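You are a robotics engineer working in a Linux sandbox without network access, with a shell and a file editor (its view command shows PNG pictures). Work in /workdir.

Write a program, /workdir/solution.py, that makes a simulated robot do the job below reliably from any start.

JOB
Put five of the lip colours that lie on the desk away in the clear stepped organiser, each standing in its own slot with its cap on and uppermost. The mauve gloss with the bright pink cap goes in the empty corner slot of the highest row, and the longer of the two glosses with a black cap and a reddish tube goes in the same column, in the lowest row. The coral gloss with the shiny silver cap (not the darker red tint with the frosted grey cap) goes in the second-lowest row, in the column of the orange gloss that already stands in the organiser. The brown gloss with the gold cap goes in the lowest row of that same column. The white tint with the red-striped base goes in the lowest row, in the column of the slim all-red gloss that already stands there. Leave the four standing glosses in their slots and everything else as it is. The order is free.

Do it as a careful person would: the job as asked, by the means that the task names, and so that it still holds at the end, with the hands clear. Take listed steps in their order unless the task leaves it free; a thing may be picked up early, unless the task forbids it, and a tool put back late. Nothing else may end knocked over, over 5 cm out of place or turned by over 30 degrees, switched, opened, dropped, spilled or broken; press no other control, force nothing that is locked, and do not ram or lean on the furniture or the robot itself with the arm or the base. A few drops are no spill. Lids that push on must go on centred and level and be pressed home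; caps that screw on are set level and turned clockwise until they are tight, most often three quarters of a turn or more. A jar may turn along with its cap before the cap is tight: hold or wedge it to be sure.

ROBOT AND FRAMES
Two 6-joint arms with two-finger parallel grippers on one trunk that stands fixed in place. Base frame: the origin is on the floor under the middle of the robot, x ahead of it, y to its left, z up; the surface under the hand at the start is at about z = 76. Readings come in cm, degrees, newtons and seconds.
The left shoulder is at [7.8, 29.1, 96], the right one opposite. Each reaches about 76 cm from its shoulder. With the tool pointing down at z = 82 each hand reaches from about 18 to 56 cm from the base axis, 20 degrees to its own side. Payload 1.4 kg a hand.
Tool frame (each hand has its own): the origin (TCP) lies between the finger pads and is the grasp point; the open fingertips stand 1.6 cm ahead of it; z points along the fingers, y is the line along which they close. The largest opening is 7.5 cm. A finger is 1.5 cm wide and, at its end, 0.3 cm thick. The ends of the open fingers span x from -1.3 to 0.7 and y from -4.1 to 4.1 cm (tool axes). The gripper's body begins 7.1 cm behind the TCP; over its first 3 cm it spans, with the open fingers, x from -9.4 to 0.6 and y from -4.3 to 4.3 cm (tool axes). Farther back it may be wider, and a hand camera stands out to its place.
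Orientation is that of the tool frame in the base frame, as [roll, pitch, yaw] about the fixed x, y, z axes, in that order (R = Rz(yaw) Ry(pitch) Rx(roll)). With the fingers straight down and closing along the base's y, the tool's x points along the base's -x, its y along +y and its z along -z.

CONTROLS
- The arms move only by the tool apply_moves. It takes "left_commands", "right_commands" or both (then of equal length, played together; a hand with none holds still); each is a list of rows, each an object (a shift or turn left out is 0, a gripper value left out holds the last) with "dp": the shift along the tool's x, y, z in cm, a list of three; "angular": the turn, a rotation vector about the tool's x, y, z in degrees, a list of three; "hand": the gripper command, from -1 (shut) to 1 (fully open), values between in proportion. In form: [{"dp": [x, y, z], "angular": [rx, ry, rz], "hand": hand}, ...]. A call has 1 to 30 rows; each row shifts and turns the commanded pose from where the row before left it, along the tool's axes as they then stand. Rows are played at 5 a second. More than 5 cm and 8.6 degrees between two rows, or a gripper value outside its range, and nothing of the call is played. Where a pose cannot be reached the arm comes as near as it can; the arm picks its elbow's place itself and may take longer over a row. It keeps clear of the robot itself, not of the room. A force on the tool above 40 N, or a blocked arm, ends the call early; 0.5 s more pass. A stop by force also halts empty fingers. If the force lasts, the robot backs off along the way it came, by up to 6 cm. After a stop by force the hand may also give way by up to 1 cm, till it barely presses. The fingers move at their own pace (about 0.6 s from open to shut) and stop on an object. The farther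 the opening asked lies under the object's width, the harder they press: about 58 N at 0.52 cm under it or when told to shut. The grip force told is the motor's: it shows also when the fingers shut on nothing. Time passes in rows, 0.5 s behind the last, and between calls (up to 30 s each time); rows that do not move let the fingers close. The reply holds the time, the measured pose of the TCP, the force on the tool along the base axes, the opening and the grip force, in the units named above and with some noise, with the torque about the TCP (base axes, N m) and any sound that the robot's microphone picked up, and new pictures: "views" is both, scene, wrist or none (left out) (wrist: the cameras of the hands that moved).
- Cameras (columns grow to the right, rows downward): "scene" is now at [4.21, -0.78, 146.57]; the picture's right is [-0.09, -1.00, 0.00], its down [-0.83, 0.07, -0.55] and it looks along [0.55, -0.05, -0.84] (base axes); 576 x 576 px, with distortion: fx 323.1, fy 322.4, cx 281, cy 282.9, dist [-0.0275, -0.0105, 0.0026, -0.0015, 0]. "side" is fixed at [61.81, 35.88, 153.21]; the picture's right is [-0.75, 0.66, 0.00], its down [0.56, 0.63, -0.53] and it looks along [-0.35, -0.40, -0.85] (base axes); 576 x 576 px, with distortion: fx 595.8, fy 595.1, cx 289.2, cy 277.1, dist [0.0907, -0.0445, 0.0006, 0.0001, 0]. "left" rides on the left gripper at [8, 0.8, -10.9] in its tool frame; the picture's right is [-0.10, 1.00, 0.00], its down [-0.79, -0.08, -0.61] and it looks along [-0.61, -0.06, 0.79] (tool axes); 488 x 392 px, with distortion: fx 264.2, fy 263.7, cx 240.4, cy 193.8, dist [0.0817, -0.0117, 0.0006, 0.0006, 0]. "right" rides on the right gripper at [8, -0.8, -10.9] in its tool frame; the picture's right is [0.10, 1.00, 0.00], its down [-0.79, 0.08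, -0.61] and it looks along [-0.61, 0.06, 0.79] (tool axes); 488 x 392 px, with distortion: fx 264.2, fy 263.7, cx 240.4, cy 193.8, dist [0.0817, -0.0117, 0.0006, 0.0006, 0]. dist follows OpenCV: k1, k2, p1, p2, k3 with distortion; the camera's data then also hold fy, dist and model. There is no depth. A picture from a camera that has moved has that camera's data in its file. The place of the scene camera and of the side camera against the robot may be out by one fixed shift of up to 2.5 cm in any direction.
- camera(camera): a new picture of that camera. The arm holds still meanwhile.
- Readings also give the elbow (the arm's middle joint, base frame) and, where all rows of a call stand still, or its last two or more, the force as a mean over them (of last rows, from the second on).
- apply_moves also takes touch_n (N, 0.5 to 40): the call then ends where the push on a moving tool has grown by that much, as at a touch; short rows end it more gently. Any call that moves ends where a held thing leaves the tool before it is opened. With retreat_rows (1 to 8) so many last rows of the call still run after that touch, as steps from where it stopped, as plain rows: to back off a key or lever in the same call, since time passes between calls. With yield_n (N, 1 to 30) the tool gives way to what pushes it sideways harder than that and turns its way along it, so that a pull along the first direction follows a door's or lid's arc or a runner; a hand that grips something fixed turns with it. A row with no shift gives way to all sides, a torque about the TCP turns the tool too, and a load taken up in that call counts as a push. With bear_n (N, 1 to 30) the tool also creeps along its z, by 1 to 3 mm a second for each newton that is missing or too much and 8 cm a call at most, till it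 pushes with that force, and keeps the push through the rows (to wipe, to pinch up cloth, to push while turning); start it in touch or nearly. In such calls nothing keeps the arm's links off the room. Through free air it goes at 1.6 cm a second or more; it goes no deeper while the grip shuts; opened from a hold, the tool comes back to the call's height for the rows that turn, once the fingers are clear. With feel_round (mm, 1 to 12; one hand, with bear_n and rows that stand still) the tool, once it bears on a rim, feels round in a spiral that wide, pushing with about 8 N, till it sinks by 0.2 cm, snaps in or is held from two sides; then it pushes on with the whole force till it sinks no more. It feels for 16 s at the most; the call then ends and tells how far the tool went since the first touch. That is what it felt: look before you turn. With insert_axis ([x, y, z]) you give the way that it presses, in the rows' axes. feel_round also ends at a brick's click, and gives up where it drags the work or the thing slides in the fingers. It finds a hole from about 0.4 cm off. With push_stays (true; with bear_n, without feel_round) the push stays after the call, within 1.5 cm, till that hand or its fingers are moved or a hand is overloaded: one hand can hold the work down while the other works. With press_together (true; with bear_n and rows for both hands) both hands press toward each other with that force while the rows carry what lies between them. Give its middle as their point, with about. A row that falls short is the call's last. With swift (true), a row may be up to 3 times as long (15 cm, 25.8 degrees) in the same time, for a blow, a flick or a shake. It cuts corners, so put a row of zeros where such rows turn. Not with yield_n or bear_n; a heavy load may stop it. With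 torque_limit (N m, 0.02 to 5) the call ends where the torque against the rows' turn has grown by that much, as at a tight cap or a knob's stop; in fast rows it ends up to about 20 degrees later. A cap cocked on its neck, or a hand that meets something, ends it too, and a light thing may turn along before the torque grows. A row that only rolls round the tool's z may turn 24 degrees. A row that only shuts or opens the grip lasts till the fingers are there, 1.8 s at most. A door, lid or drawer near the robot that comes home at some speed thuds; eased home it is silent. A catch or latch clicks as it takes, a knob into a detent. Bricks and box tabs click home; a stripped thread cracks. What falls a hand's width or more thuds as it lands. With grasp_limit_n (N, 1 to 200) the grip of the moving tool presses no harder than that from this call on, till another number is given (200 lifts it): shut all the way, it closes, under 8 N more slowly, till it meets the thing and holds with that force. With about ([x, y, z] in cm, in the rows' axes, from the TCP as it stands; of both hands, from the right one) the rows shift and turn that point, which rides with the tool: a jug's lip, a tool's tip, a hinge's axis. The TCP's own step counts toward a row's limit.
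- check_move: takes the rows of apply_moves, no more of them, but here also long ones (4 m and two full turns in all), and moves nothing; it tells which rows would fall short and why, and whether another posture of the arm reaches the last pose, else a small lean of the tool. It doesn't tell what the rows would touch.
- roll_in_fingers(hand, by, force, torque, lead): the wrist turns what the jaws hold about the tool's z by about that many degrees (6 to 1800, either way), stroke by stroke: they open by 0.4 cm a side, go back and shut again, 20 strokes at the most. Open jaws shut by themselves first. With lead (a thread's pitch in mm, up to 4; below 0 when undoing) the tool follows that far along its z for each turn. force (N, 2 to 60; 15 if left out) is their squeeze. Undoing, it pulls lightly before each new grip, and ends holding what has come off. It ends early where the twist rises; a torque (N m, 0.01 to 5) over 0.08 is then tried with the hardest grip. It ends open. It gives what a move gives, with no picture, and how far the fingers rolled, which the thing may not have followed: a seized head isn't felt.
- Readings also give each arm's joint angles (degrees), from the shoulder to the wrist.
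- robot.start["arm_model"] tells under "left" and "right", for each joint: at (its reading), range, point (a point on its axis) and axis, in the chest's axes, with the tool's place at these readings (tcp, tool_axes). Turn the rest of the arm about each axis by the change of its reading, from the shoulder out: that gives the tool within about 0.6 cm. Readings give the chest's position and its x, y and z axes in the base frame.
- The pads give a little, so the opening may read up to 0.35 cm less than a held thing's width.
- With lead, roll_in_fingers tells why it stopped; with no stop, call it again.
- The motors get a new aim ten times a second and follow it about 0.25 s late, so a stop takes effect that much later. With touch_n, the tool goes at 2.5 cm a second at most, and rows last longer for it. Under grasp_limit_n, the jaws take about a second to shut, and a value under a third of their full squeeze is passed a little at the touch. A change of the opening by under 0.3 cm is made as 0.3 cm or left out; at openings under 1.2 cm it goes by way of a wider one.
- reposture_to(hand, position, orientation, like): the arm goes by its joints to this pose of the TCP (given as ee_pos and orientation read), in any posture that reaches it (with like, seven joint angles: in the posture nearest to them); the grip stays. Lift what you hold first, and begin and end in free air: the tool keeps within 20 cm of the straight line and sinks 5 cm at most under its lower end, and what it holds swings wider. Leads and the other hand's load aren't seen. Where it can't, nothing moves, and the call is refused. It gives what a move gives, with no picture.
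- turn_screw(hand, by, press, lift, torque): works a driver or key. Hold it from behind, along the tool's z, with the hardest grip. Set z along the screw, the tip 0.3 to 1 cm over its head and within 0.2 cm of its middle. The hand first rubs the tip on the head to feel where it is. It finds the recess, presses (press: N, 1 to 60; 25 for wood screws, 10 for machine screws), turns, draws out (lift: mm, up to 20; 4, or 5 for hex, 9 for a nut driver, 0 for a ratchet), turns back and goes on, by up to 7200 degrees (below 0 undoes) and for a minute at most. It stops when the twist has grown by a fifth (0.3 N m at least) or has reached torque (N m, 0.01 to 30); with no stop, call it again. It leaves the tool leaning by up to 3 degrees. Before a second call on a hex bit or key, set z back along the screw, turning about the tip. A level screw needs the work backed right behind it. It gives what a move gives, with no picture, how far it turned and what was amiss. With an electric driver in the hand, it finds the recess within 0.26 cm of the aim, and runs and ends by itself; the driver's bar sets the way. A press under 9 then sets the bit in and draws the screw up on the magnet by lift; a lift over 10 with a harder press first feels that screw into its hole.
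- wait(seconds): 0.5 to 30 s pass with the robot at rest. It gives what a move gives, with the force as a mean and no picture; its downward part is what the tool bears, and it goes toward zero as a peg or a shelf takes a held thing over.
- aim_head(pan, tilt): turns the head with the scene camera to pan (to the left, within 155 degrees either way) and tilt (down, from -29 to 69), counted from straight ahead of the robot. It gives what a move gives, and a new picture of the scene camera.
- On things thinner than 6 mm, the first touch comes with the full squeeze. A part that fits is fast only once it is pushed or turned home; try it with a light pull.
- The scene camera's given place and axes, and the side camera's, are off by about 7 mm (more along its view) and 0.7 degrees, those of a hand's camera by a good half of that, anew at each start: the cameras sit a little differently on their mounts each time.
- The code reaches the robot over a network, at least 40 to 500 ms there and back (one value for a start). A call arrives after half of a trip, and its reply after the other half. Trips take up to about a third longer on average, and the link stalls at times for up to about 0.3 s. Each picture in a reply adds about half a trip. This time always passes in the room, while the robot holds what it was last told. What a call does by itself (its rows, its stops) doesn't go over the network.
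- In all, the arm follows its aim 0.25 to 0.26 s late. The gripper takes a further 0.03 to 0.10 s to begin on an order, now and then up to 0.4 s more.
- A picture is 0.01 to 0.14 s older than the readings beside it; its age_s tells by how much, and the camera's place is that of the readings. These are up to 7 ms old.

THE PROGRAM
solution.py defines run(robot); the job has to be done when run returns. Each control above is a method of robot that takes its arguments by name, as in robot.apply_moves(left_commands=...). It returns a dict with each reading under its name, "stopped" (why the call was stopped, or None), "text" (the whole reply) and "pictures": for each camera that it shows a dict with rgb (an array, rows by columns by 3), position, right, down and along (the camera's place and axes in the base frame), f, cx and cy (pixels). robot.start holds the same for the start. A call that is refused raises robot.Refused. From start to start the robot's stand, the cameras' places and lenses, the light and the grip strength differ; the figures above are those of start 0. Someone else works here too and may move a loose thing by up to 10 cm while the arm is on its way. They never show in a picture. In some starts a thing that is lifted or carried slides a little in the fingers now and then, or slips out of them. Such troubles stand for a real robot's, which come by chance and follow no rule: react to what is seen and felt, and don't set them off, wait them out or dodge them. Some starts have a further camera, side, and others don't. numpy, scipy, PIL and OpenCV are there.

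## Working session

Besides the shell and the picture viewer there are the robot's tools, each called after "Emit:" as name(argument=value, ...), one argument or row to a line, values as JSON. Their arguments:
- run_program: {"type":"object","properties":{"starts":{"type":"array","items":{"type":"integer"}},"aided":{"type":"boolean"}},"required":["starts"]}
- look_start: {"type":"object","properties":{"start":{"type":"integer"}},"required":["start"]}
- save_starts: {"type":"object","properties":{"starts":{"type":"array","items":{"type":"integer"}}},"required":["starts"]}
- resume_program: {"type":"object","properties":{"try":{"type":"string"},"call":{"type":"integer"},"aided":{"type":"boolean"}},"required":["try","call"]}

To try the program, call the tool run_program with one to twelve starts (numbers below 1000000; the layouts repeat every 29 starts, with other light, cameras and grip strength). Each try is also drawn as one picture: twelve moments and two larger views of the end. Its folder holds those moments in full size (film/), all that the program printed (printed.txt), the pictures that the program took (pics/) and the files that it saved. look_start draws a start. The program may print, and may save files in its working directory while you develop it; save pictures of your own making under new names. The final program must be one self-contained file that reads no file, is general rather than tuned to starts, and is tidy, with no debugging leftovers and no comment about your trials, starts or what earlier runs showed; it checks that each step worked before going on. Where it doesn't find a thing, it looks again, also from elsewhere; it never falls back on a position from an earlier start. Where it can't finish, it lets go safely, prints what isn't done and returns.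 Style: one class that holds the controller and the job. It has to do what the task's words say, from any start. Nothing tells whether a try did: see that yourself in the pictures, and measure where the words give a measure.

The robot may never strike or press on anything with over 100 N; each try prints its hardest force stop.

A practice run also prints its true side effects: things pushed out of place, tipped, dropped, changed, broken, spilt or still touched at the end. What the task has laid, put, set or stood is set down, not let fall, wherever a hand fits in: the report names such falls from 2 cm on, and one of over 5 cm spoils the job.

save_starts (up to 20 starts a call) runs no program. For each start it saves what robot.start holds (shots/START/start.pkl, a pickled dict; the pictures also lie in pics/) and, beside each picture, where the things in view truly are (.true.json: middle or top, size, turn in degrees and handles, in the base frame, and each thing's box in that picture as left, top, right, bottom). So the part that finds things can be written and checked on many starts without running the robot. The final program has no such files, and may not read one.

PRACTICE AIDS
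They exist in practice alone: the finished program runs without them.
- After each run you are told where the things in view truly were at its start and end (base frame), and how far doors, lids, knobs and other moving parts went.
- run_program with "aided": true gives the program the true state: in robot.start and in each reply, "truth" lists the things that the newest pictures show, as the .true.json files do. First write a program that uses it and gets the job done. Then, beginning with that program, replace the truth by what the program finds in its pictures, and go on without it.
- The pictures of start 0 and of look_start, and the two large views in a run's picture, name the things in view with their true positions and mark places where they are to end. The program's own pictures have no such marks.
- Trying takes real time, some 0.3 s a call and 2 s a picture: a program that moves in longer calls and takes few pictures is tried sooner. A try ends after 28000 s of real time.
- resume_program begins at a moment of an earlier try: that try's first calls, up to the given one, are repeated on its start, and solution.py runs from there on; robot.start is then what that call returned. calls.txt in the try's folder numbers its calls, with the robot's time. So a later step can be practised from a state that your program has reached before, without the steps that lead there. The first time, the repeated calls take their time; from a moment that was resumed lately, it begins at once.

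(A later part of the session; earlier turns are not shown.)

Emit:
run_program(
  starts=[0,3],
  aided=true,
)

```text
start 0: the program ran to its end; ended at 636 s after 381 calls; force stops 0; side effects: none; picture: runs/012_start0/film.png
truly, at the start (base frame, cm): pink-cap lip gloss middle [32.6, 16.0, 76.7], turned -90.0 degrees; back row first slot top [63.6, 7.5, 78.7], turned -91.0 degrees; silver-cap lip gloss middle [31.2, -8.0, 76.8], turned -90.0 degrees; second row sixth slot top [58.3, -4.9, 77.1], turned -91.0 degrees; long red black-cap lip gloss middle [31.4, 8.0, 76.8], turned -90.0 degrees; front row first slot top [56.1, 7.7, 76.3], turned -91.0 degrees; red-striped lip tint middle [31.8, 0.0, 76.9], turned -90.0 degrees; front row fourth slot top [55.9, 0.2, 76.3], turned -91.0 degrees; gold-cap lip gloss middle [32.6, -16.0, 76.8], turned -90.0 degrees; front row sixth slot top [55.8, -4.8, 76.3], turned -91.0 degrees; gold-cap lip gloss cap middle [34.8, -16.0, 76.8], turned -90.0 degrees; silver-cap lip gloss cap middle [33.9, -8.0, 76.8], turned -90.0 degrees; pink-cap lip gloss cap middle [35.5, 16.0, 76.7], turned -90.0 degrees; long red black-cap lip gloss cap middle [33.9, 8.0, 76.8], turned -90.0 degrees; red-striped lip tint cap middle [34.7, 0.0, 76.9], turned -90.0 degrees; purple lip cream middle [48.1, -7.3, 76.8], turned -13.0 degrees
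truly, at the end (base frame, cm): pink-cap lip gloss middle [63.6, 7.6, 83.3], turned -106.0 degrees; back row first slot top [63.6, 7.5, 78.7], turned -91.0 degrees; silver-cap lip gloss middle [58.6, -4.7, 80.3], turned -41.0 degrees; second row sixth slot top [58.3, -4.9, 77.1], turned -91.0 degrees; long red black-cap lip gloss middle [56.1, 7.7, 79.7], turned -134.0 degrees; front row first slot top [56.1, 7.7, 76.3], turned -91.0 degrees; red-striped lip tint middle [56.1, 0.2, 78.1], turned -40.0 degrees; front row fourth slot top [55.9, 0.2, 76.3], turned -91.0 degrees; gold-cap lip gloss middle [55.8, -4.8, 78.9], turned 96.0 degrees; front row sixth slot top [55.8, -4.8, 76.3], turned -91.0 degrees; teal hair claw middle [51.8, -45.9, 78.7], turned -86.0 degrees; maroon hair claw middle [53.1, -34.1, 78.8], turned -98.0 degrees; teal hair claw jaw middle [53.8, -45.7, 78.0], turned to -0.0 degrees (shut 0.0, open 50.0); maroon hair claw jaw middle [55.1, -34.4, 78.1], turned to -0.0 degrees (shut 0.0, open 50.0); clear box lid middle [59.4, -40.2, 83.8], turned -96.0 degrees; cream hair claw middle [57.9, -43.0, 78.8], turned -102.0 degrees
truly, parts that move: teal hair claw jaw turns from 0 (shut) to 50 (open) degrees: -0 at the start, -0 to -0 on the way, -0 at the end; maroon hair claw jaw turns from 0 (shut) to 50 (open) degrees: -0 at the start, -0 to -0 on the way, -0 at the end
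All five lip colours stand in their slots.

start 3: the program ran to its end; ended at 726 s after 411 calls; force stops 0; side effects: none; picture: runs/012_start3/film.png
truly, at the start (base frame, cm): pink-cap lip gloss middle [42.6, 16.0, 76.7], turned -90.0 degrees; back row first slot top [73.6, 7.5, 78.7], turned -91.0 degrees; silver-cap lip gloss middle [41.2, -8.0, 76.8], turned -90.0 degrees; second row sixth slot top [68.3, -4.9, 77.1], turned -91.0 degrees; long red black-cap lip gloss middle [41.4, 8.0, 76.8], turned -90.0 degrees; front row first slot top [66.1, 7.7, 76.3], turned -91.0 degrees; red-striped lip tint middle [41.8, 0.0, 76.9], turned -90.0 degrees; front row fourth slot top [65.9, 0.2, 76.3], turned -91.0 degrees; gold-cap lip gloss middle [42.6, -16.0, 76.8], turned -90.0 degrees; front row sixth slot top [65.8, -4.8, 76.3], turned -91.0 degrees; silver-cap lip gloss cap middle [43.9, -8.0, 76.8], turned -90.0 degrees; long red black-cap lip gloss cap middle [43.9, 8.0, 76.8], turned -90.0 degrees; gold-cap lip gloss cap middle [44.8, -16.0, 76.8], turned -90.0 degrees; red-striped lip tint cap middle [44.7, 0.0, 76.9], turned -90.0 degrees; pink-cap lip gloss cap middle [45.5, 16.0, 76.7], turned -90.0 degrees; black lipstick middle [56.8, 8.5, 77.0], turned -166.0 degrees
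truly, at the end (base frame, cm): pink-cap lip gloss middle [73.6, 7.7, 83.3], turned -106.0 degrees; back row first slot top [73.6, 7.5, 78.7], turned -91.0 degrees; silver-cap lip gloss middle [68.5, -4.6, 80.3], turned -71.0 degrees; second row sixth slot top [68.3, -4.9, 77.1], turned -91.0 degrees; long red black-cap lip gloss middle [66.1, 7.7, 79.7], turned -138.0 degrees; front row first slot top [66.1, 7.7, 76.3], turned -91.0 degrees; red-striped lip tint middle [65.9, 0.3, 78.1], turned -32.0 degrees; front row fourth slot top [65.9, 0.2, 76.3], turned -91.0 degrees; gold-cap lip gloss middle [65.7, -4.8, 78.9], turned 134.0 degrees; front row sixth slot top [65.8, -4.8, 76.3], turned -91.0 degrees
truly, parts that move: maroon hair claw jaw turns from 0 (shut) to 50 (open) degrees: -0 at the start, -0 to -0 on the way, -0 at the end
All five lip colours stand in their slots.
```

View /workdir/runs/012_start0/film.png

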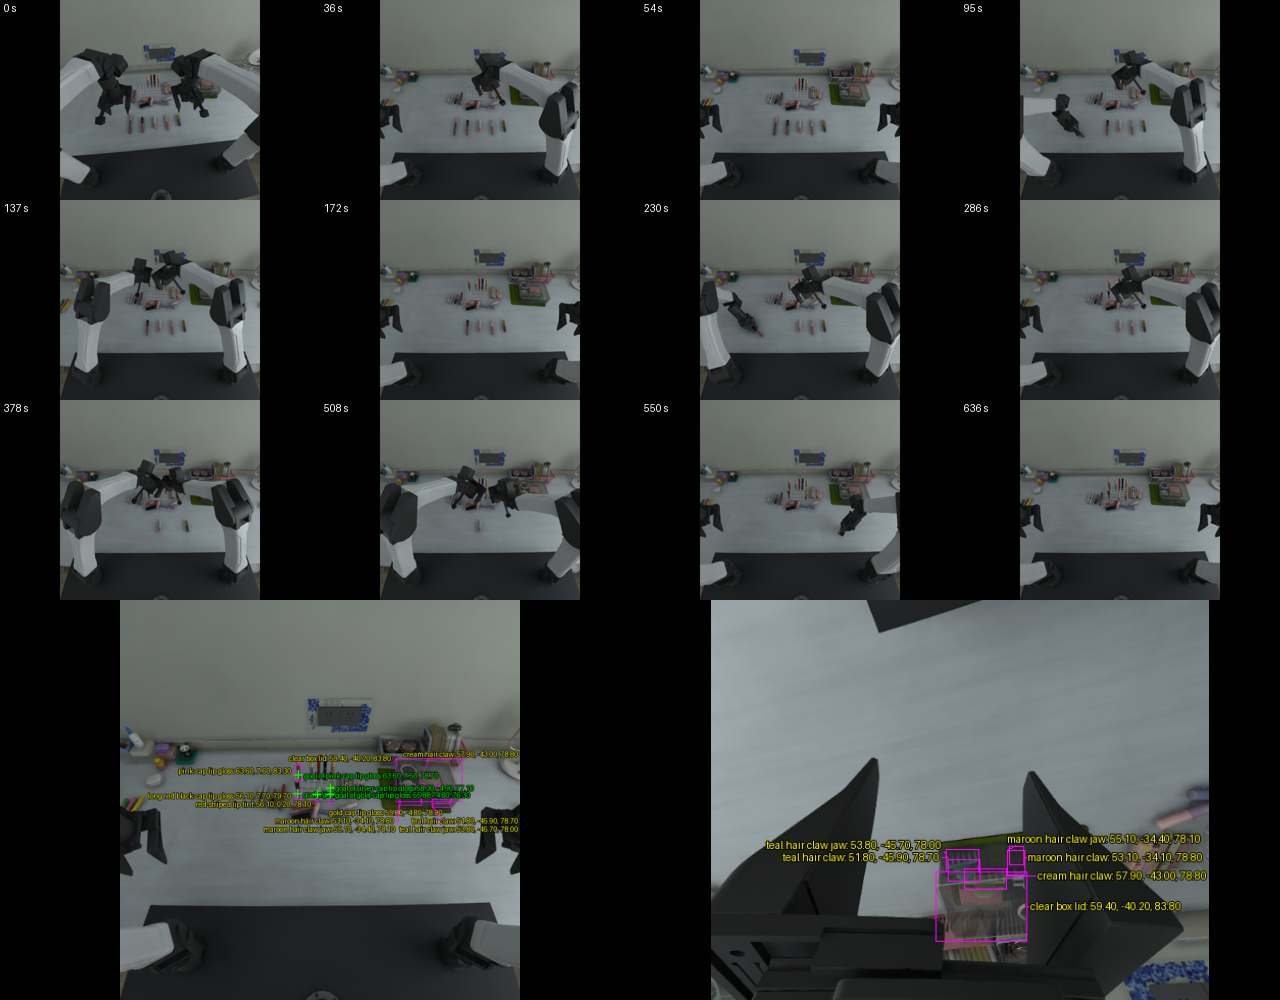

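```bash
cd /workdir; grep -v '^#' runs/012_start0/log.txt | cut -c1-230 | grep -v settled | grep -v '^  \[' | head -120
```

```text
===== mauve gloss with the pink cap
  pic3 reg left first True [0.56 0.87] d [2.21 0.78 1.49] [ 0.47 -0.94  2.71] rack [59.57  1.33 -1.9 ] 76.05 off [ 0.31  0.45 -0.28  0.3   0.64 -2.83] sway [-0.14 -0.02  0.07  0.01 -0.02  0.01] 1.5s
  pic4 reg left  True [0.52 0.85] d [ 0.1  -0.15  0.  ] [-0.39 -0.19  0.61] rack [59.58  1.37 -2.15] 76.07 off [ 0.29 -0.2   0.76 -0.47  0.49 -3.35] sway [-0.09 -0.03  0.22 -0.04 -0.04  0.01] 0.4s
  pic5 reg left  True [0.48 0.79] d [-0.15  0.15 -0.17] [-0.13 -0.07 -0.03] rack [59.47  1.26 -2.37] 76.13 off [ 0.23 -0.28  0.96 -0.59  0.25 -3.6 ] sway [ 0.   -0.22  0.1  -0.02  0.03  0.13] 0.6s
  pic6 reg right first True [0.61 0.92] d [0.08 0.39 0.42] [ 1.04  0.87 -3.01] rack [59.64  1.17 -2.15] 76.09 off [ 0.47  0.62 -1.11  1.53  1.04 -2.54] sway [ 0.22  0.03 -0.08  0.    0.03 -0.01] 1.0s
  pic7 reg right  True [0.64 0.97] d [-0.03 -0.03  0.15] [-0.28  0.24 -0.72] rack [59.74  1.27 -1.88] 76.09 off [ 0.42  0.21 -0.19  0.55  0.91 -3.15] sway [ 0.09  0.17 -0.26  0.    0.04 -0.04] 0.6s
  pic8 reg right  True [0.52 0.84] d [ 0.14  0.26 -0.24] [ 0.07  0.14 -0.31] rack [59.7   1.33 -1.61] 76.13 off [ 0.24  0.46 -0.48  0.77  0.56 -3.63] sway [ 0.09 -0.14 -0.26  0.01 -0.01  0.16] 0.6s
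  slots [(3, 0), (0, 0), (1, 5), (0, 5), (0, 3)]
  pic8 reg scene first True [0.41 0.76] d [ 1.17  2.32 -1.03] [ 0.61 -0.2   0.23] rack [59.65  1.33 -1.54] 76.14 [ 0.61 -0.24  0.17  1.73  0.82 -0.07] 1.1s
  pic9 spot scene e 0.57 [34.12 15.78 76.84] yaw 0 err [-0.08 -0.26 -0.08 -0.18]
  pic10 spot left e 0.63 [33.68 16.13 76.84] yaw -1 err [-0.52  0.27 -0.52 -0.  ]
  pic11 spot left e 0.59 [33.59 16.07 76.84] yaw -2 err [-0.6   0.24 -0.61 -0.1 ]
  touch: tips at [75.86 75.88 75.86 75.87] desk 76.14
  touch: tips at [75.87 75.85 75.87 75.86] desk 76.07
  pic12 reg right  True [0.37 0.91] d [0.21 0.03 0.03] [ 0.06 -0.27 -0.25] rack [59.64  1.39 -1.42] 76.06 off [ 0.26  0.47 -0.35  0.63  0.58 -3.77] sway [ 0.24  0.02 -0.03  0.01 -0.07  0.01] 0.7s
  pic13 spot left e 0.69 [30.24 27.28 76.76] yaw 50 err [-0.5   0.18 -0.71  0.35]
  pic14 spot left e 0.71 [30.28 27.27 76.76] yaw 50 err [-0.48  0.19 -0.65  0.33]
  touch: tips at [76.81 76.8  76.16 76.15] desk 76.06
  pic15 reg left  True [0.23 0.82] d [-0.06 -0.06 -0.03] [ 0.01 -0.01  0.2 ] rack [59.67  1.37 -1.46] 76.07 off [ 0.18  0.08  0.35 -0.27  0.55 -2.96] sway [-0.07  0.01  0.1  -0.07 -0.   -0.02] 0.5s
  pic16 reg right  True [0.38 0.95] d [-0.06 -0.03 -0.03] [-0.03  0.03  0.05] rack [59.66  1.35 -1.48] 76.07 off [ 0.25  0.47 -0.36  0.63  0.6  -3.73] sway [ 0.19 -0.   -0.02 -0.02 -0.04  0.02] 0.5s
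  pic17 reg left  False [0.02 0.43] d [0. 0. 0.] [-0. -0. -0.] rack [59.66  1.35 -1.48] 76.07 off [ 0.2   0.08  0.36 -0.28  0.54 -2.96] sway [-0.05  0.01  0.07 -0.05 -0.   -0.01] 0.6s
  held e [0.36 0.33] [ 5.18  0.01  5.11 -4.67 -0.06 -2.42] moved [-0.2   0.01  0.17] turn -1.6 miss [ 0.34 -0.23  6.05] lean [-2.16  0.38] err [-0.09 -0.14 -0.05]
  pic18 reg right  True [0.36 0.9 ] d [-0.02  0.01  0.01] [0.08 0.02 0.02] rack [59.65  1.35 -1.49] 76.06 off [ 0.25  0.48 -0.38  0.66  0.61 -3.72] sway [ 0.17  0.05 -0.02 -0.01 -0.04  0.02] 0.4s
  pic19 reg left  True [0.19 0.84] d [ 0.08 -0.01  0.01] [-0.05  0.03  0.15] rack [59.65  1.37 -1.44] 76.06 off [ 0.26 -0.01  0.52 -0.38  0.66 -2.92] sway [-0.13 -0.02  0.15 -0.04 -0.06 -0.04] 0.6s
  held e [0.36 0.34] [ 5.12  0.01  5.16 -4.72 -0.07 -2.38] moved [-0.06 -0.    0.05] turn -0.0 miss [ 0.   -0.03  4.01] lean [-0.83 -0.41] err [ 0.03 -0.03  0.01]
  pic20 reg right  True [0.36 0.91] d [-0.    0.    0.02] [ 0.08 -0.15  0.02] rack [59.65  1.37 -1.32] 76.06 off [ 0.27  0.5  -0.41  0.7   0.62 -3.74] sway [ 0.19  0.1  -0.02 -0.02 -0.03  0.02] 0.5s
  in slot 0.53
===== long gloss with the black cap
  pic21 spot scene e 0.51 [32.95  7.83 76.86] yaw 1 err [-0.05 -0.23 -0.05 -0.11]
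  pic22 spot left e 0.58 [32.59  8.19 76.86] yaw 0 err [-0.41  0.15 -0.41  0.23]
  pic23 spot left e 0.58 [32.52  8.16 76.86] yaw -0 err [-0.48  0.2  -0.48  0.12]
  touch: tips at [75.99 75.98 75.99 75.98] desk 76.06
  touch: tips at [76.82 76.81 76.81 76.8 ] desk 76.05
  pic24 reg right  True [0.57 0.91] d [0.09 0.   0.05] [ 0.12 -0.11 -0.21] rack [59.65  1.38 -1.32] 76.05 off [ 0.29  0.51 -0.42  0.71  0.68 -3.75] sway [ 0.2   0.09 -0.07  0.01 -0.03 -0.01] 0.6s
  pic25 spot left e 0.57 [29.81 27.24 76.85] yaw 52 err [-0.48  0.2  -0.77  0.44]
  pic26 spot left e 0.58 [29.83 27.15 76.85] yaw 51 err [-0.54  0.18 -0.66  0.27]
  touch: tips at [76.76 76.77 76.1  76.11] desk 76.05
  pic27 reg left  True [0.43 0.75] d [-0.06 -0.04 -0.03] [-0.05  0.19  0.19] rack [59.67  1.37 -1.4 ] 76.04 off [ 0.27  0.04  0.44 -0.36  0.7  -2.96] sway [-0.16 -0.06  0.04 -0.03 -0.   -0.01] 0.7s
  pic28 reg right  True [0.56 0.9 ] d [-0.04 -0.01 -0.01] [-0.02  0.03 -0.03] rack [59.68  1.37 -1.39] 76.04 off [ 0.29  0.55 -0.46  0.7   0.72 -3.72] sway [ 0.18  0.07 -0.09  0.    0.01 -0.  ] 0.7s
  pic29 reg left  True [0.44 0.8 ] d [ 0.01  0.   -0.  ] [-0.06 -0.07  0.12] rack [59.68  1.38 -1.38] 76.04 off [ 0.27  0.02  0.47 -0.39  0.71 -2.98] sway [-0.14 -0.1   0.14 -0.02 -0.02 -0.  ] 0.5s
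  held e [0.57 0.51] [ 5.59 -0.01  5.12 -2.5  -0.05 -0.76] moved [-0.04 -0.01  0.05] turn 0.3 miss [-0.11 -0.02  5.51] lean [-0.3  -0.33] err [-0.03 -0.04  0.01]
  pic30 reg right  True [0.56 0.9 ] d [0.03 0.   0.  ] [-0.01 -0.04 -0.03] rack [59.68  1.38 -1.38] 76.04 off [ 0.3   0.55 -0.45  0.69  0.72 -3.72] sway [ 0.22  0.06 -0.09  0.   -0.01  0.  ] 0.5s
  pic31 reg left  True [0.47 0.81] d [ 0.06  0.01 -0.01] [-0.05 -0.1   0.01] rack [59.68  1.39 -1.36] 76.05 off [ 0.28  0.02  0.47 -0.38  0.72 -2.98] sway [-0.08 -0.14  0.19 -0.01 -0.06  0.01] 0.7s
  held e [0.53 0.5 ] [ 5.54  0.    5.13 -2.51 -0.06 -0.8 ] moved [-0.05  0.01  0.01] turn -0.3 miss [ 0.02 -0.05  3.76] lean [-0.31 -0.48] err [ 0.01 -0.2  -0.04]
  pic32 reg right  True [0.54 0.89] d [-0.02 -0.01 -0.  ] [-0.02  0.03 -0.01] rack [59.69  1.37 -1.39] 76.05 off [ 0.3   0.54 -0.45  0.69  0.72 -3.73] sway [ 0.21  0.05 -0.1   0.   -0.01  0.  ] 0.6s
  in slot 0.55
===== coral gloss with the silver cap
  pic33 spot scene e 0.51 [33.14 -8.14 76.8 ] yaw 0 err [ 0.14 -0.17  0.14 -0.1 ]
  pic34 spot right e 0.66 [32.72 -8.08 76.8 ] yaw -0 err [-0.28 -0.04 -0.28 -0.11]
  pic35 spot right e 0.66 [32.65 -8.03 76.8 ] yaw -0 err [-0.35 -0.02 -0.35 -0.05]
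  touch: tips at [75.91 75.92 75.91 75.92] desk 76.05
  touch: tips at [75.92 75.92 75.92 75.91] desk 76.02
  pic36 reg left  True [0.41 0.83] d [-0.16  0.06  0.06] [0.15 0.38 0.27] rack [59.66  1.34 -1.46] 76.02 off [ 0.33  0.01  0.56 -0.48  0.82 -2.96] sway [-0.36  0.07  0.03  0.04  0.04  0.03] 0.7s
  pic37 spot right e 0.65 [ 29.85 -27.04  76.77] yaw -50 err [-0.38 -0.25 -0.44 -0.29]
  pic38 spot right e 0.66 [ 29.79 -27.04  76.77] yaw -49 err [-0.51 -0.3  -0.45 -0.24]
  touch: tips at [76.77 76.76 76.11 76.1 ] desk 76.02
  pic39 reg right  True [0.45 0.86] d [0.05 0.06 0.05] [ 0.   -0.04 -0.2 ] rack [59.68  1.36 -1.41] 76.03 off [ 0.3   0.52 -0.38  0.65  0.73 -3.78] sway [ 0.1  -0.   -0.1   0.03 -0.    0.  ] 0.4s
  pic40 reg left  True [0.42 0.85] d [ 0.02 -0.01 -0.01] [-0.01  0.05  0.09] rack [59.69  1.36 -1.43] 76.03 off [ 0.33  0.02  0.54 -0.46  0.86 -2.94] sway [-0.43  0.05  0.07  0.03  0.01  0.04] 0.6s
  pic41 reg right  True [0.35 0.8 ] d [-0.    0.02 -0.02] [ 0.02 -0.06 -0.08] rack [59.69  1.36 -1.43] 76.03 off [ 0.31  0.54 -0.41  0.67  0.76 -3.76] sway [ 0.17 -0.   -0.1   0.03  0.01  0.02] 0.6s
  held e [0.36 0.39] [ 5.34 -0.03  4.98 -2.76 -0.01 -0.89] moved [-0.07 -0.03  0.02] turn 0.3 miss [-0.03  0.02  5.56] lean [0.07 0.15] err [ 0.1  -0.05  0.06]
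  pic42 reg left  True [0.4  0.83] d [0.03 0.02 0.01] [ 0.05  0.01 -0.03] rack [59.69  1.36 -1.43] 76.03 off [ 0.33  0.03  0.52 -0.45  0.87 -2.93] sway [-0.41  0.09  0.04  0.04 -0.01  0.04] 0.6s
  pic43 reg right  True [0.41 0.8 ] d [-0.    0.    0.04] [0.08 0.08 0.05] rack [59.69  1.36 -1.44] 76.01 off [ 0.31  0.56 -0.42  0.67  0.74 -3.77] sway [ 0.09  0.08 -0.1   0.03  0.    0.01] 0.6s
  held e [0.35 0.39] [ 5.29 -0.02  5.   -2.81 -0.01 -0.87] moved [-0.05  0.01  0.02] turn -0.0 miss [-0.02  0.    3.76] lean [0.3  0.36] err [ 0.1  -0.06  0.16]
  pic44 reg left  True [0.35 0.78] d [ 0.02 -0.   -0.03] [0.03 0.1  0.04] rack [59.69  1.41 -1.52] 76.01 off [ 0.34  0.04  0.54 -0.47  0.88 -2.94] sway [-0.45  0.11  0.07  0.04 -0.02  0.05] 0.6s
  in slot 0.45
===== brown gloss with the gold cap
  pic45 spot scene e 0.56 [ 33.8  -17.95  76.83] yaw 1 err [-0.1  -0.19 -0.1  -0.12]
  pic46 spot right e 0.64 [ 33.5  -18.21  76.83] yaw -1 err [-0.4  -0.32 -0.4  -0.5 ]
  pic47 spot right e 0.65 [ 33.5  -17.94  76.83] yaw -2 err [-0.39  0.   -0.4  -0.28]
  touch: tips at [75.88 75.88 75.89 75.88] desk 76.01
  touch: tips at [76.33 76.33 76.33 76.33] desk 75.99
  pic48 reg left  True [0.38 0.75] d [-0.18  0.06  0.02] [0.19 0.29 0.19] rack [59.66  1.4  -1.55] 75.99 off [ 0.35  0.06  0.58 -0.52  0.96 -2.92] sway [-0.33  0.14  0.02  0.01  0.07  0.05] 0.5s
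  pic49 spot right e 0.75 [ 29.48 -27.27  76.81] yaw -48 err [-0.59 -0.49 -0.3  -0.24]
  pic50 spot right e 0.75 [ 29.49 -27.24  76.81] yaw -47 err [-0.61 -0.48 -0.28 -0.19]
  touch: tips at [76.72 76.71 76.07 76.06] desk 75.99
  pic51 reg right  True [0.44 0.79] d [-0.03  0.01  0.07] [ 0.03 -0.02 -0.09] rack [59.68  1.41 -1.5 ] 75.98 off [ 0.33  0.57 -0.38  0.62  0.75 -3.79] sway [ 0.04  0.03 -0.06  0.02  0.03 -0.03] 0.7s
  pic52 reg left  True [0.37 0.77] d [ 0.04  0.02 -0.01] [ 0.02  0.02 -0.01] rack [59.68  1.41 -1.52] 75.98 off [ 0.35  0.08  0.56 -0.51  0.97 -2.91] sway [-0.35  0.16 -0.01  0.02  0.04  0.08] 0.7s
  pic53 reg right  True [0.42 0.8 ] d [-0.1   0.05 -0.03] [-0.05 -0.06 -0.18] rack [59.69  1.4  -1.57] 75.98 off [ 0.37  0.58 -0.39  0.62  0.84 -3.74] sway [ 0.18 -0.04 -0.14  0.04  0.12  0.02] 0.7s
  held e [0.7  0.55] [ 5.   -0.02  4.77 -1.23  0.07  0.07] moved [ 0.1  -0.02  0.3 ] turn -1.1 miss [0.22 0.11 4.83] lean [-1.73  0.07] err [ 0.01 -0.01 -0.17]
  pic54 reg left  True [0.37 0.77] d [ 0.01 -0.01  0.  ] [-0.01  0.05  0.07] rack [59.7   1.4  -1.59] 75.98 off [ 0.35  0.08  0.56 -0.52  0.97 -2.94] sway [-0.4   0.14  0.03  0.02  0.02  0.09] 0.7s
  pic55 reg right  True [0.39 0.77] d [ 0.09  0.01 -0.03] [-0.06 -0.03  0.01] rack [59.69  1.41 -1.6 ] 75.99 off [ 0.37  0.59 -0.42  0.64  0.83 -3.74] sway [ 0.21 -0.1  -0.1   0.04  0.04  0.04] 0.6s
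  held e [0.72 0.53] [ 4.95 -0.04  4.8  -1.25  0.11  0.07] moved [-0.05 -0.02  0.04] turn -0.3 miss [0.14 0.05 3.78] lean [-1.72  0.8 ] err [ 0.02 -0.07 -0.12]
  pic56 reg left  True [0.37 0.79] d [-0.    0.    0.01] [-0.04  0.08  0.04] rack [59.7   1.4  -1.67] 75.99 off [ 0.35  0.06  0.59 -0.54  0.97 -2.95] sway [-0.42  0.1   0.06  0.03  0.02  0.09] 0.8s
  in slot 0.51
===== white tint with the striped base
  pic57 spot scene e 0.46 [34.05 -0.27 76.89] yaw -1 err [ 0.3  -0.2   0.3  -0.33]
  pic58 spot right e 0.61 [33.64 -0.14 76.89] yaw 0 err [-0.11 -0.17 -0.11 -0.11]
  pic59 spot right e 0.52 [33.63 -0.13 76.89] yaw -0 err [-0.12 -0.1  -0.12 -0.16]
  touch: tips at [75.86 75.87 75.87 75.87] desk 75.99
  touch: tips at [75.88 75.88 75.88 75.87] desk 75.99
  pic60 reg left  True [0.35 0.76] d [-0.14 -0.05 -0.01] [-0.1  -0.1   0.07] rack [59.67  1.36 -1.56] 75.99 off [ 0.37  0.08  0.55 -0.53  0.98 -2.93] sway [-0.08 -0.08  0.04 -0.01  0.09 -0.01] 0.5s
  pic61 spot right e 0.60 [ 29.61 -27.06  76.89] yaw -51 err [-0.53 -0.46 -0.52 -0.45]
  pic62 spot right e 0.49 [ 29.45 -27.3   76.89] yaw -58 err [-0.3  -0.42 -1.08 -0.97]
  touch: tips at [76.72 76.71 76.07 76.06] desk 75.99
  pic63 reg right  True [0.26 0.58] d [ 0.02  0.06 -0.03] [-0.05  0.06 -0.13] rack [59.66  1.36 -1.57] 76.01 off [ 0.34  0.53 -0.36  0.65  0.82 -3.78] sway [ 0.04 -0.05 -0.1   0.04 -0.    0.05] 0.7s
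  pic64 reg left  True [0.23 0.59] d [ 0.04 -0.01 -0.04] [-0.11 -0.14 -0.02] rack [59.65  1.36 -1.53] 76.01 off [ 0.37  0.05  0.56 -0.53  0.97 -2.93] sway [ 0.02 -0.16  0.09 -0.01  0.08  0.01] 0.6s
  pic65 reg right  True [0.31 0.75] d [-0.02  0.08 -0.04] [ 0.1  -0.1  -0.05] rack [59.65  1.36 -1.52] 76.00 off [ 0.35  0.58 -0.4   0.66  0.83 -3.78] sway [ 0.12  0.03 -0.08  0.05  0.02  0.11] 0.6s
  held e [0.34 0.36] [ 4.98 -0.01  4.4  -1.25 -0.02  0.05] moved [ 0.33 -0.01  0.18] turn 1.3 miss [0.39 0.16 5.44] lean [0.47 0.58] err [-0.1  -0.06 -0.01]
  pic66 reg left  True [0.21 0.6 ] d [ 0.03  0.02 -0.01] [-0.06 -0.13  0.02] rack [59.65  1.37 -1.49] 76.00 off [ 0.35  0.04  0.61 -0.58  0.95 -2.94] sway [ 0.09 -0.2   0.14  0.02  0.07  0.03] 0.7s
  pic67 reg right  True [0.19 0.56] d [ 0.04  0.02 -0.01] [-0.15 -0.04 -0.06] rack [59.65  1.38 -1.48] 76.00 off [ 0.36  0.58 -0.41  0.66  0.83 -3.79] sway [ 0.15 -0.12 -0.1   0.08 -0.01  0.12] 0.5s
  held e [0.43 0.37] [ 4.9  -0.01  4.35 -1.35 -0.03  0.02] moved [-0.08  0.01 -0.04] turn 0.2 miss [ 0.06 -0.01  3.76] lean [1.55 1.23] err [-0.07 -0.12  0.11]
  pic68 reg left  True [0.25 0.64] d [ 0.   -0.   -0.05] [-0.06 -0.02  0.06] rack [59.63  1.42 -1.44] 76.00 off [ 0.34  0.02  0.65 -0.6   0.96 -2.95] sway [ 0.06 -0.25  0.16  0.03  0.07  0.04] 0.5s
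  in slot 0.45
```

```bash
cd /workdir; cat > dev/lg.sh <<'E'
#!/bin/bash
# compact log view
grep -v '^#' runs/$1/log.txt | grep -v settled | sed -e 's/ rack \[.*//' -e 's/^  \[.*\] lower/ lower/' -e 's/held e \(\[[^]]*\]\) \[[^]]*\]/held \1/' | cut -c1-150
E
chmod +x dev/lg.sh; dev/lg.sh 012_start3; ls -la --time-style=full-iso runs/012_start0 runs/012_start3 | cut -c30-
```

```text
===== mauve gloss with the pink cap
  pic3 reg left first True [0.5  0.81] d [-2.39  0.8  -0.63] [ 1.52 -0.78  3.44]
  pic4 reg left  True [0.53 0.85] d [-0.19 -0.14 -0.03] [-0.67 -1.04  0.03]
  pic5 reg left  True [0.52 0.83] d [-0.25  0.34 -0.17] [ 0.57 -0.29 -0.01]
  pic6 reg right first True [0.57 0.88] d [-0.59 -2.11 -0.47] [-2.57 -0.91  0.5 ]
  pic7 reg right  True [0.63 0.94] d [-0.11  0.39  0.5 ] [-0.42 -0.36 -1.35]
  pic8 reg right  True [0.5  0.82] d [-0.02  0.33 -0.  ] [-0.14  0.16  0.06]
  slots [(3, 0), (0, 0), (1, 5), (0, 5), (0, 3)]
  pic8 reg scene first True [0.37 0.79] d [-0.5  -0.9  -0.44] [-0.09  0.05 -0.67]
  pic9 spot scene e 0.50 [43.03 16.28 76.82] yaw 1 err [-1.17  0.22 -1.17  0.35]
  pic10 spot left e 0.62 [44.54 16.47 76.82] yaw -1 err [0.34 0.54 0.34 0.41]
  pic11 spot left e 0.62 [44.42 16.62 76.82] yaw -0 err [0.22 0.63 0.22 0.6 ]
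  touch: tips at [75.71 75.69 75.73 75.7 ] desk 76.12
  touch: tips at [76.04 76.03 76.04 76.04] desk 76.02
  pic12 reg right  True [0.57 0.92] d [ 0.31 -0.24  0.07] [-0.24 -0.42 -0.4 ]
  pic13 spot left e 0.69 [29.7  27.23 76.71] yaw 50 err [0.32 0.97 0.19 1.08]
  pic14 spot left e 0.70 [29.73 27.13 76.71] yaw 50 err [0.36 0.86 0.22 0.98]
  touch: tips at [76.43 76.42 75.92 75.9 ] desk 76.01
  pic15 reg left  False [-0.09 -0.5 ] d [0. 0. 0.] [ 0. -0. -0.]
  pic16 reg right  True [0.58 0.92] d [-0.04 -0.02  0.06] [ 0.06 -0.08 -0.  ]
  pic17 reg left  False [0.   0.09] d [0. 0. 0.] [-0. -0.  0.]
  held [0.31 0.42] moved [-0.26 -0.04  0.42] turn -0.6 miss [ 0.98 -0.56  6.27] lean [-1.09  0.93] err [-0.26 -0.12 -0.03]
  pic18 reg right  True [0.58 0.94] d [-0.01 -0.02  0.02] [ 0.03 -0.06 -0.03]
  pic19 reg left  False [-0.03  0.01] d [0. 0. 0.] [ 0. -0. -0.]
  held [0.33 0.45] moved [ 0.09 -0.    0.04] turn 0.1 miss [-0.03 -0.01  5.93] lean [-0.13 -0.01] err [-0.26 -0.1  -0.07]
 lower True #95
  pic20 reg right  True [0.55 0.89] d [-0.03  0.01  0.03] [ 0.08 -0.02 -0.03]
  pic21 reg left  False [0.04 0.5 ] d [0. 0. 0.] [ 0. -0. -0.]
  held [0.34 0.45] moved [-0.07  0.01  0.02] turn -0.2 miss [0.15 0.02 4.2 ] lean [-0.79 -0.22] err [-0.08 -0.08 -0.  ]
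 lower True #107
 lower True #111
  pic22 reg right  True [0.55 0.89] d [-0.02 -0.05 -0.04] [ 0.01 -0.06 -0.06]
  in slot 0.52
===== long gloss with the black cap
  pic23 spot scene e 0.48 [41.97  8.52 76.76] yaw 2 err [-1.03  0.33 -1.04  0.71]
  pic24 spot left e 0.58 [43.48  8.41 76.76] yaw 2 err [0.48 0.25 0.48 0.57]
  pic25 spot left e 0.60 [43.22  8.57 76.76] yaw 2 err [0.23 0.36 0.22 0.78]
  touch: tips at [75.76 75.75 75.76 75.76] desk 75.96
  touch: tips at [76.35 76.34 76.34 76.34] desk 75.95
  pic26 reg right  True [0.58 0.92] d [0.2  0.01 0.03] [ 0.12 -0.35 -0.35]
  pic27 spot left e 0.56 [29.31 27.47 76.76] yaw 50 err [0.19 1.04 0.17 1.06]
  pic28 spot left e 0.56 [29.31 27.41 76.76] yaw 50 err [0.18 0.98 0.17 0.99]
  touch: tips at [76.56 76.55 75.91 75.9 ] desk 75.96
  pic29 reg left  True [0.42 0.75] d [-0.04  0.35  0.41] [ 0.29 -0.02  0.27]
  pic30 reg right  True [0.58 0.9 ] d [-0.04  0.02 -0.01] [ 0.02  0.02 -0.01]
  pic31 reg left  True [0.36 0.79] d [-0.16 -0.08 -0.1 ] [0.02 0.16 0.19]
  held [0.57 0.52] moved [0.04 0.01 0.15] turn 0.2 miss [ 0.69 -0.04  5.87] lean [-0.93 -0.49] err [-0.03  0.02 -0.03]
 lower True #169
  pic32 reg right  True [0.57 0.88] d [-0.01  0.01  0.01] [ 0.04 -0.02 -0.02]
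  pic33 reg left  True [0.4  0.76] d [ 0.    0.02 -0.01] [-0.02 -0.03  0.06]
  held [0.55 0.52] moved [-0.09 -0.   -0.03] turn -0.4 miss [-0.03 -0.02  3.77] lean [ 0.33 -1.08] err [0.08 0.06 0.07]
 lower True #180
 lower True #183
  pic34 reg right  True [0.56 0.87] d [-0.05 -0.02 -0.01] [-0.01  0.02 -0.03]
  in slot 0.57
===== coral gloss with the silver cap
  pic35 spot scene e 0.39 [42.4  -7.16 76.77] yaw -1 err [-0.6   0.94 -0.6   0.73]
  pic36 spot right e 0.63 [43.25 -7.63 76.77] yaw 1 err [0.25 0.25 0.25 0.49]
  pic37 spot right e 0.66 [43.34 -7.64 76.77] yaw 1 err [0.35 0.26 0.34 0.46]
  touch: tips at [76.1  76.1  76.1  76.11] desk 76.02
  touch: tips at [75.61 75.61 75.6  75.61] desk 76.03
  pic38 reg left  True [0.43 0.86] d [-0.29 -0.01 -0.12] [0.12 0.52 0.42]
  pic39 spot right e 0.66 [ 30.03 -26.52  76.76] yaw -49 err [-0.39  0.72  0.07  1.1 ]
  pic40 spot right e 0.67 [ 30.01 -26.42  76.76] yaw -49 err [-0.46  0.79  0.1   1.25]
  touch: tips at [77.03 77.03 76.39 76.39] desk 76.01
  pic41 reg right  True [0.47 0.86] d [ 0.19 -0.18 -0.29] [-0.08 -0.16 -0.26]
  pic42 reg left  True [0.45 0.88] d [ 0.06  0.01 -0.01] [ 0.06 -0.06 -0.03]
  pic43 reg right  True [0.4  0.86] d [0.06 0.27 0.45] [ 0.29  0.04 -0.02]
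  held [0.34 0.42] moved [-0.2  -0.04 -0.1 ] turn 0.5 miss [-0.04 -0.24  5.9 ] lean [0.38 0.64] err [0.07 0.11 0.09]
 lower True #241
  pic44 reg left  True [0.43 0.85] d [-0.    0.01 -0.01] [ 0.03 -0.01  0.04]
  pic45 reg right  True [0.48 0.84] d [ 0.07 -0.03 -0.07] [-0.23 -0.05 -0.07]
  held [0.36 0.42] moved [-0.06 -0.02  0.01] turn -0.0 miss [ 0.02 -0.04  4.01] lean [-0.57  0.62] err [0.02 0.1  0.11]
 lower True #252
 lower False #258
  pic46 reg left  True [0.4  0.81] d [ 0.05 -0.01 -0.  ] [0.02 0.05 0.02]
  in slot 0.45
===== brown gloss with the gold cap
  pic47 spot scene e 0.52 [ 43.04 -17.88  76.8 ] yaw 3 err [-0.46  1.24 -0.47  1.6 ]
  pic48 spot right e 0.67 [ 44.36 -18.48  76.8 ] yaw 1 err [0.86 0.72 0.86 0.91]
  pic49 spot right e 0.62 [ 44.39 -18.51  76.8 ] yaw 1 err [0.89 0.72 0.89 0.87]
  touch: tips at [75.87 75.87 75.87 75.87] desk 75.98
  touch: tips at [75.75 75.76 75.76 75.76] desk 75.98
  pic50 reg left  True [0.41 0.8 ] d [-0.22  0.07 -0.01] [0.25 0.39 0.26]
  pic51 spot right e 0.78 [ 29.88 -26.77  76.79] yaw -52 err [0.68 0.65 0.7  0.67]
  pic52 spot right e 0.80 [ 29.97 -26.77  76.79] yaw -52 err [0.74 0.63 0.83 0.7 ]
  touch: tips at [76.87 76.88 76.22 76.23] desk 75.97
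  pic53 reg right  True [0.45 0.83] d [ 0.03 -0.17 -0.16] [-0.26  0.08 -0.08]
  pic54 reg left  True [0.41 0.78] d [ 0.03  0.   -0.02] [-0.  0. -0.]
  pic55 reg right  True [0.45 0.79] d [0.05 0.1  0.04] [-0.02 -0.1   0.05]
  held [0.66 0.49] moved [ 0.15 -0.05  0.21] turn -0.8 miss [0.54 0.19 5.48] lean [-1.2  -0.85] err [-0.07 -0.03 -0.22]
 lower True #315
  pic56 reg left  True [0.37 0.78] d [ 0.01  0.01 -0.01] [-0.02  0.03  0.01]
  pic57 reg right  True [0.4  0.76] d [ 0.    0.01 -0.01] [-0.05 -0.02 -0.09]
  held [0.72 0.53] moved [-0.09 -0.03  0.08] turn -0.8 miss [0.15 0.09 3.84] lean [-1.4   0.84] err [ 0.16  0.09 -0.16]
 lower True #325
 lower True #329
  pic58 reg left  True [0.41 0.82] d [ 0.02  0.01 -0.01] [0.   0.04 0.05]
  in slot 0.49
===== white tint with the striped base
  pic59 spot scene e 0.40 [43.27  1.15 76.88] yaw -2 err [-0.48  1.27 -0.48  1.03]
  pic60 spot right e 0.58 [44.88  1.01 76.88] yaw 3 err [1.14 0.82 1.13 1.2 ]
  pic61 spot right e 0.50 [45.09  0.76 76.88] yaw 2 err [1.34 0.62 1.33 0.91]
  touch: tips at [76.08 76.11 76.09 76.12] desk 75.98
  touch: tips at [75.8  75.81 75.79 75.8 ] desk 75.97
  pic62 reg left  True [0.35 0.72] d [-0.14 -0.01  0.01] [-0.01  0.09  0.11]
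  pic63 spot right e 0.60 [ 28.82 -26.8   76.87] yaw -49 err [0.8  0.54 0.97 0.68]
  pic64 spot right e 0.50 [ 28.82 -26.78  76.87] yaw -50 err [0.86 0.61 0.92 0.66]
  touch: tips at [76.79 76.81 76.15 76.16] desk 75.97
  pic65 reg right  True [0.32 0.66] d [ 0.02 -0.02 -0.08] [-0.13  0.08 -0.06]
  pic66 reg left  True [0.3  0.68] d [ 0.05  0.   -0.  ] [-0.07 -0.11 -0.01]
  pic67 reg right  True [0.31 0.73] d [-0.    0.12  0.13] [-0.03 -0.15 -0.14]
  held [0.33 0.34] moved [-0.26 -0.07 -0.16] turn 1.4 miss [0.28 0.17 6.43] lean [-0.22  0.16] err [-0.17 -0.06  0.17]
 lower True #391
  pic68 reg left  True [0.25 0.64] d [ 0.01  0.01 -0.04] [-0.09 -0.11  0.01]
  pic69 reg right  True [0.2  0.53] d [0.02 0.05 0.06] [0.03 0.03 0.01]
  held [0.36 0.36] moved [ 0.06  0.02 -0.07] turn 0.9 miss [-0.25 -0.03  3.65] lean [1.9  1.74] err [-0.08  0.03  0.1 ]
 lower True #403
 lower True #405
  pic70 reg left  True [0.3  0.67] d [ 0.04  0.01 -0.01] [ 0.06 -0.07  0.04]
  in slot 0.46


 4096 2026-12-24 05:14:25.062330928 +0000 .
 4096 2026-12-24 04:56:41.726378682 +0000 ..
 8177 1970-01-01 00:00:00.000000000 +0000 calls.txt
 4096 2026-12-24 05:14:25.014330931 +0000 film
37212 1970-01-01 00:00:00.000000000 +0000 film.png
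28317 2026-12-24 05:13:38.883665895 +0000 log.txt
 4096 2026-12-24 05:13:29.406329588 +0000 pics
   43 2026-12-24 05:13:38.883665895 +0000 printed.txt
75449 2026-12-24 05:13:38.930333000 +0000 shots.pkl
68551 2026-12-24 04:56:41.405714902 +0000 solution.py



 4096 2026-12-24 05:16:43.454324713 +0000 .
 4096 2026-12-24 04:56:41.726378682 +0000 ..
 8801 1970-01-01 00:00:00.000000000 +0000 calls.txt
 4096 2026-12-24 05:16:43.414324715 +0000 film
51332 1970-01-01 00:00:00.000000000 +0000 film.png
29401 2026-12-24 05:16:03.934326488 +0000 log.txt
 4096 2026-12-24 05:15:56.516837539 +0000 pics
   43 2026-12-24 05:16:03.938326488 +0000 printed.txt
28282 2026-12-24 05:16:03.986326486 +0000 shots.pkl
68551 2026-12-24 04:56:41.733395416 +0000 solution.py
```

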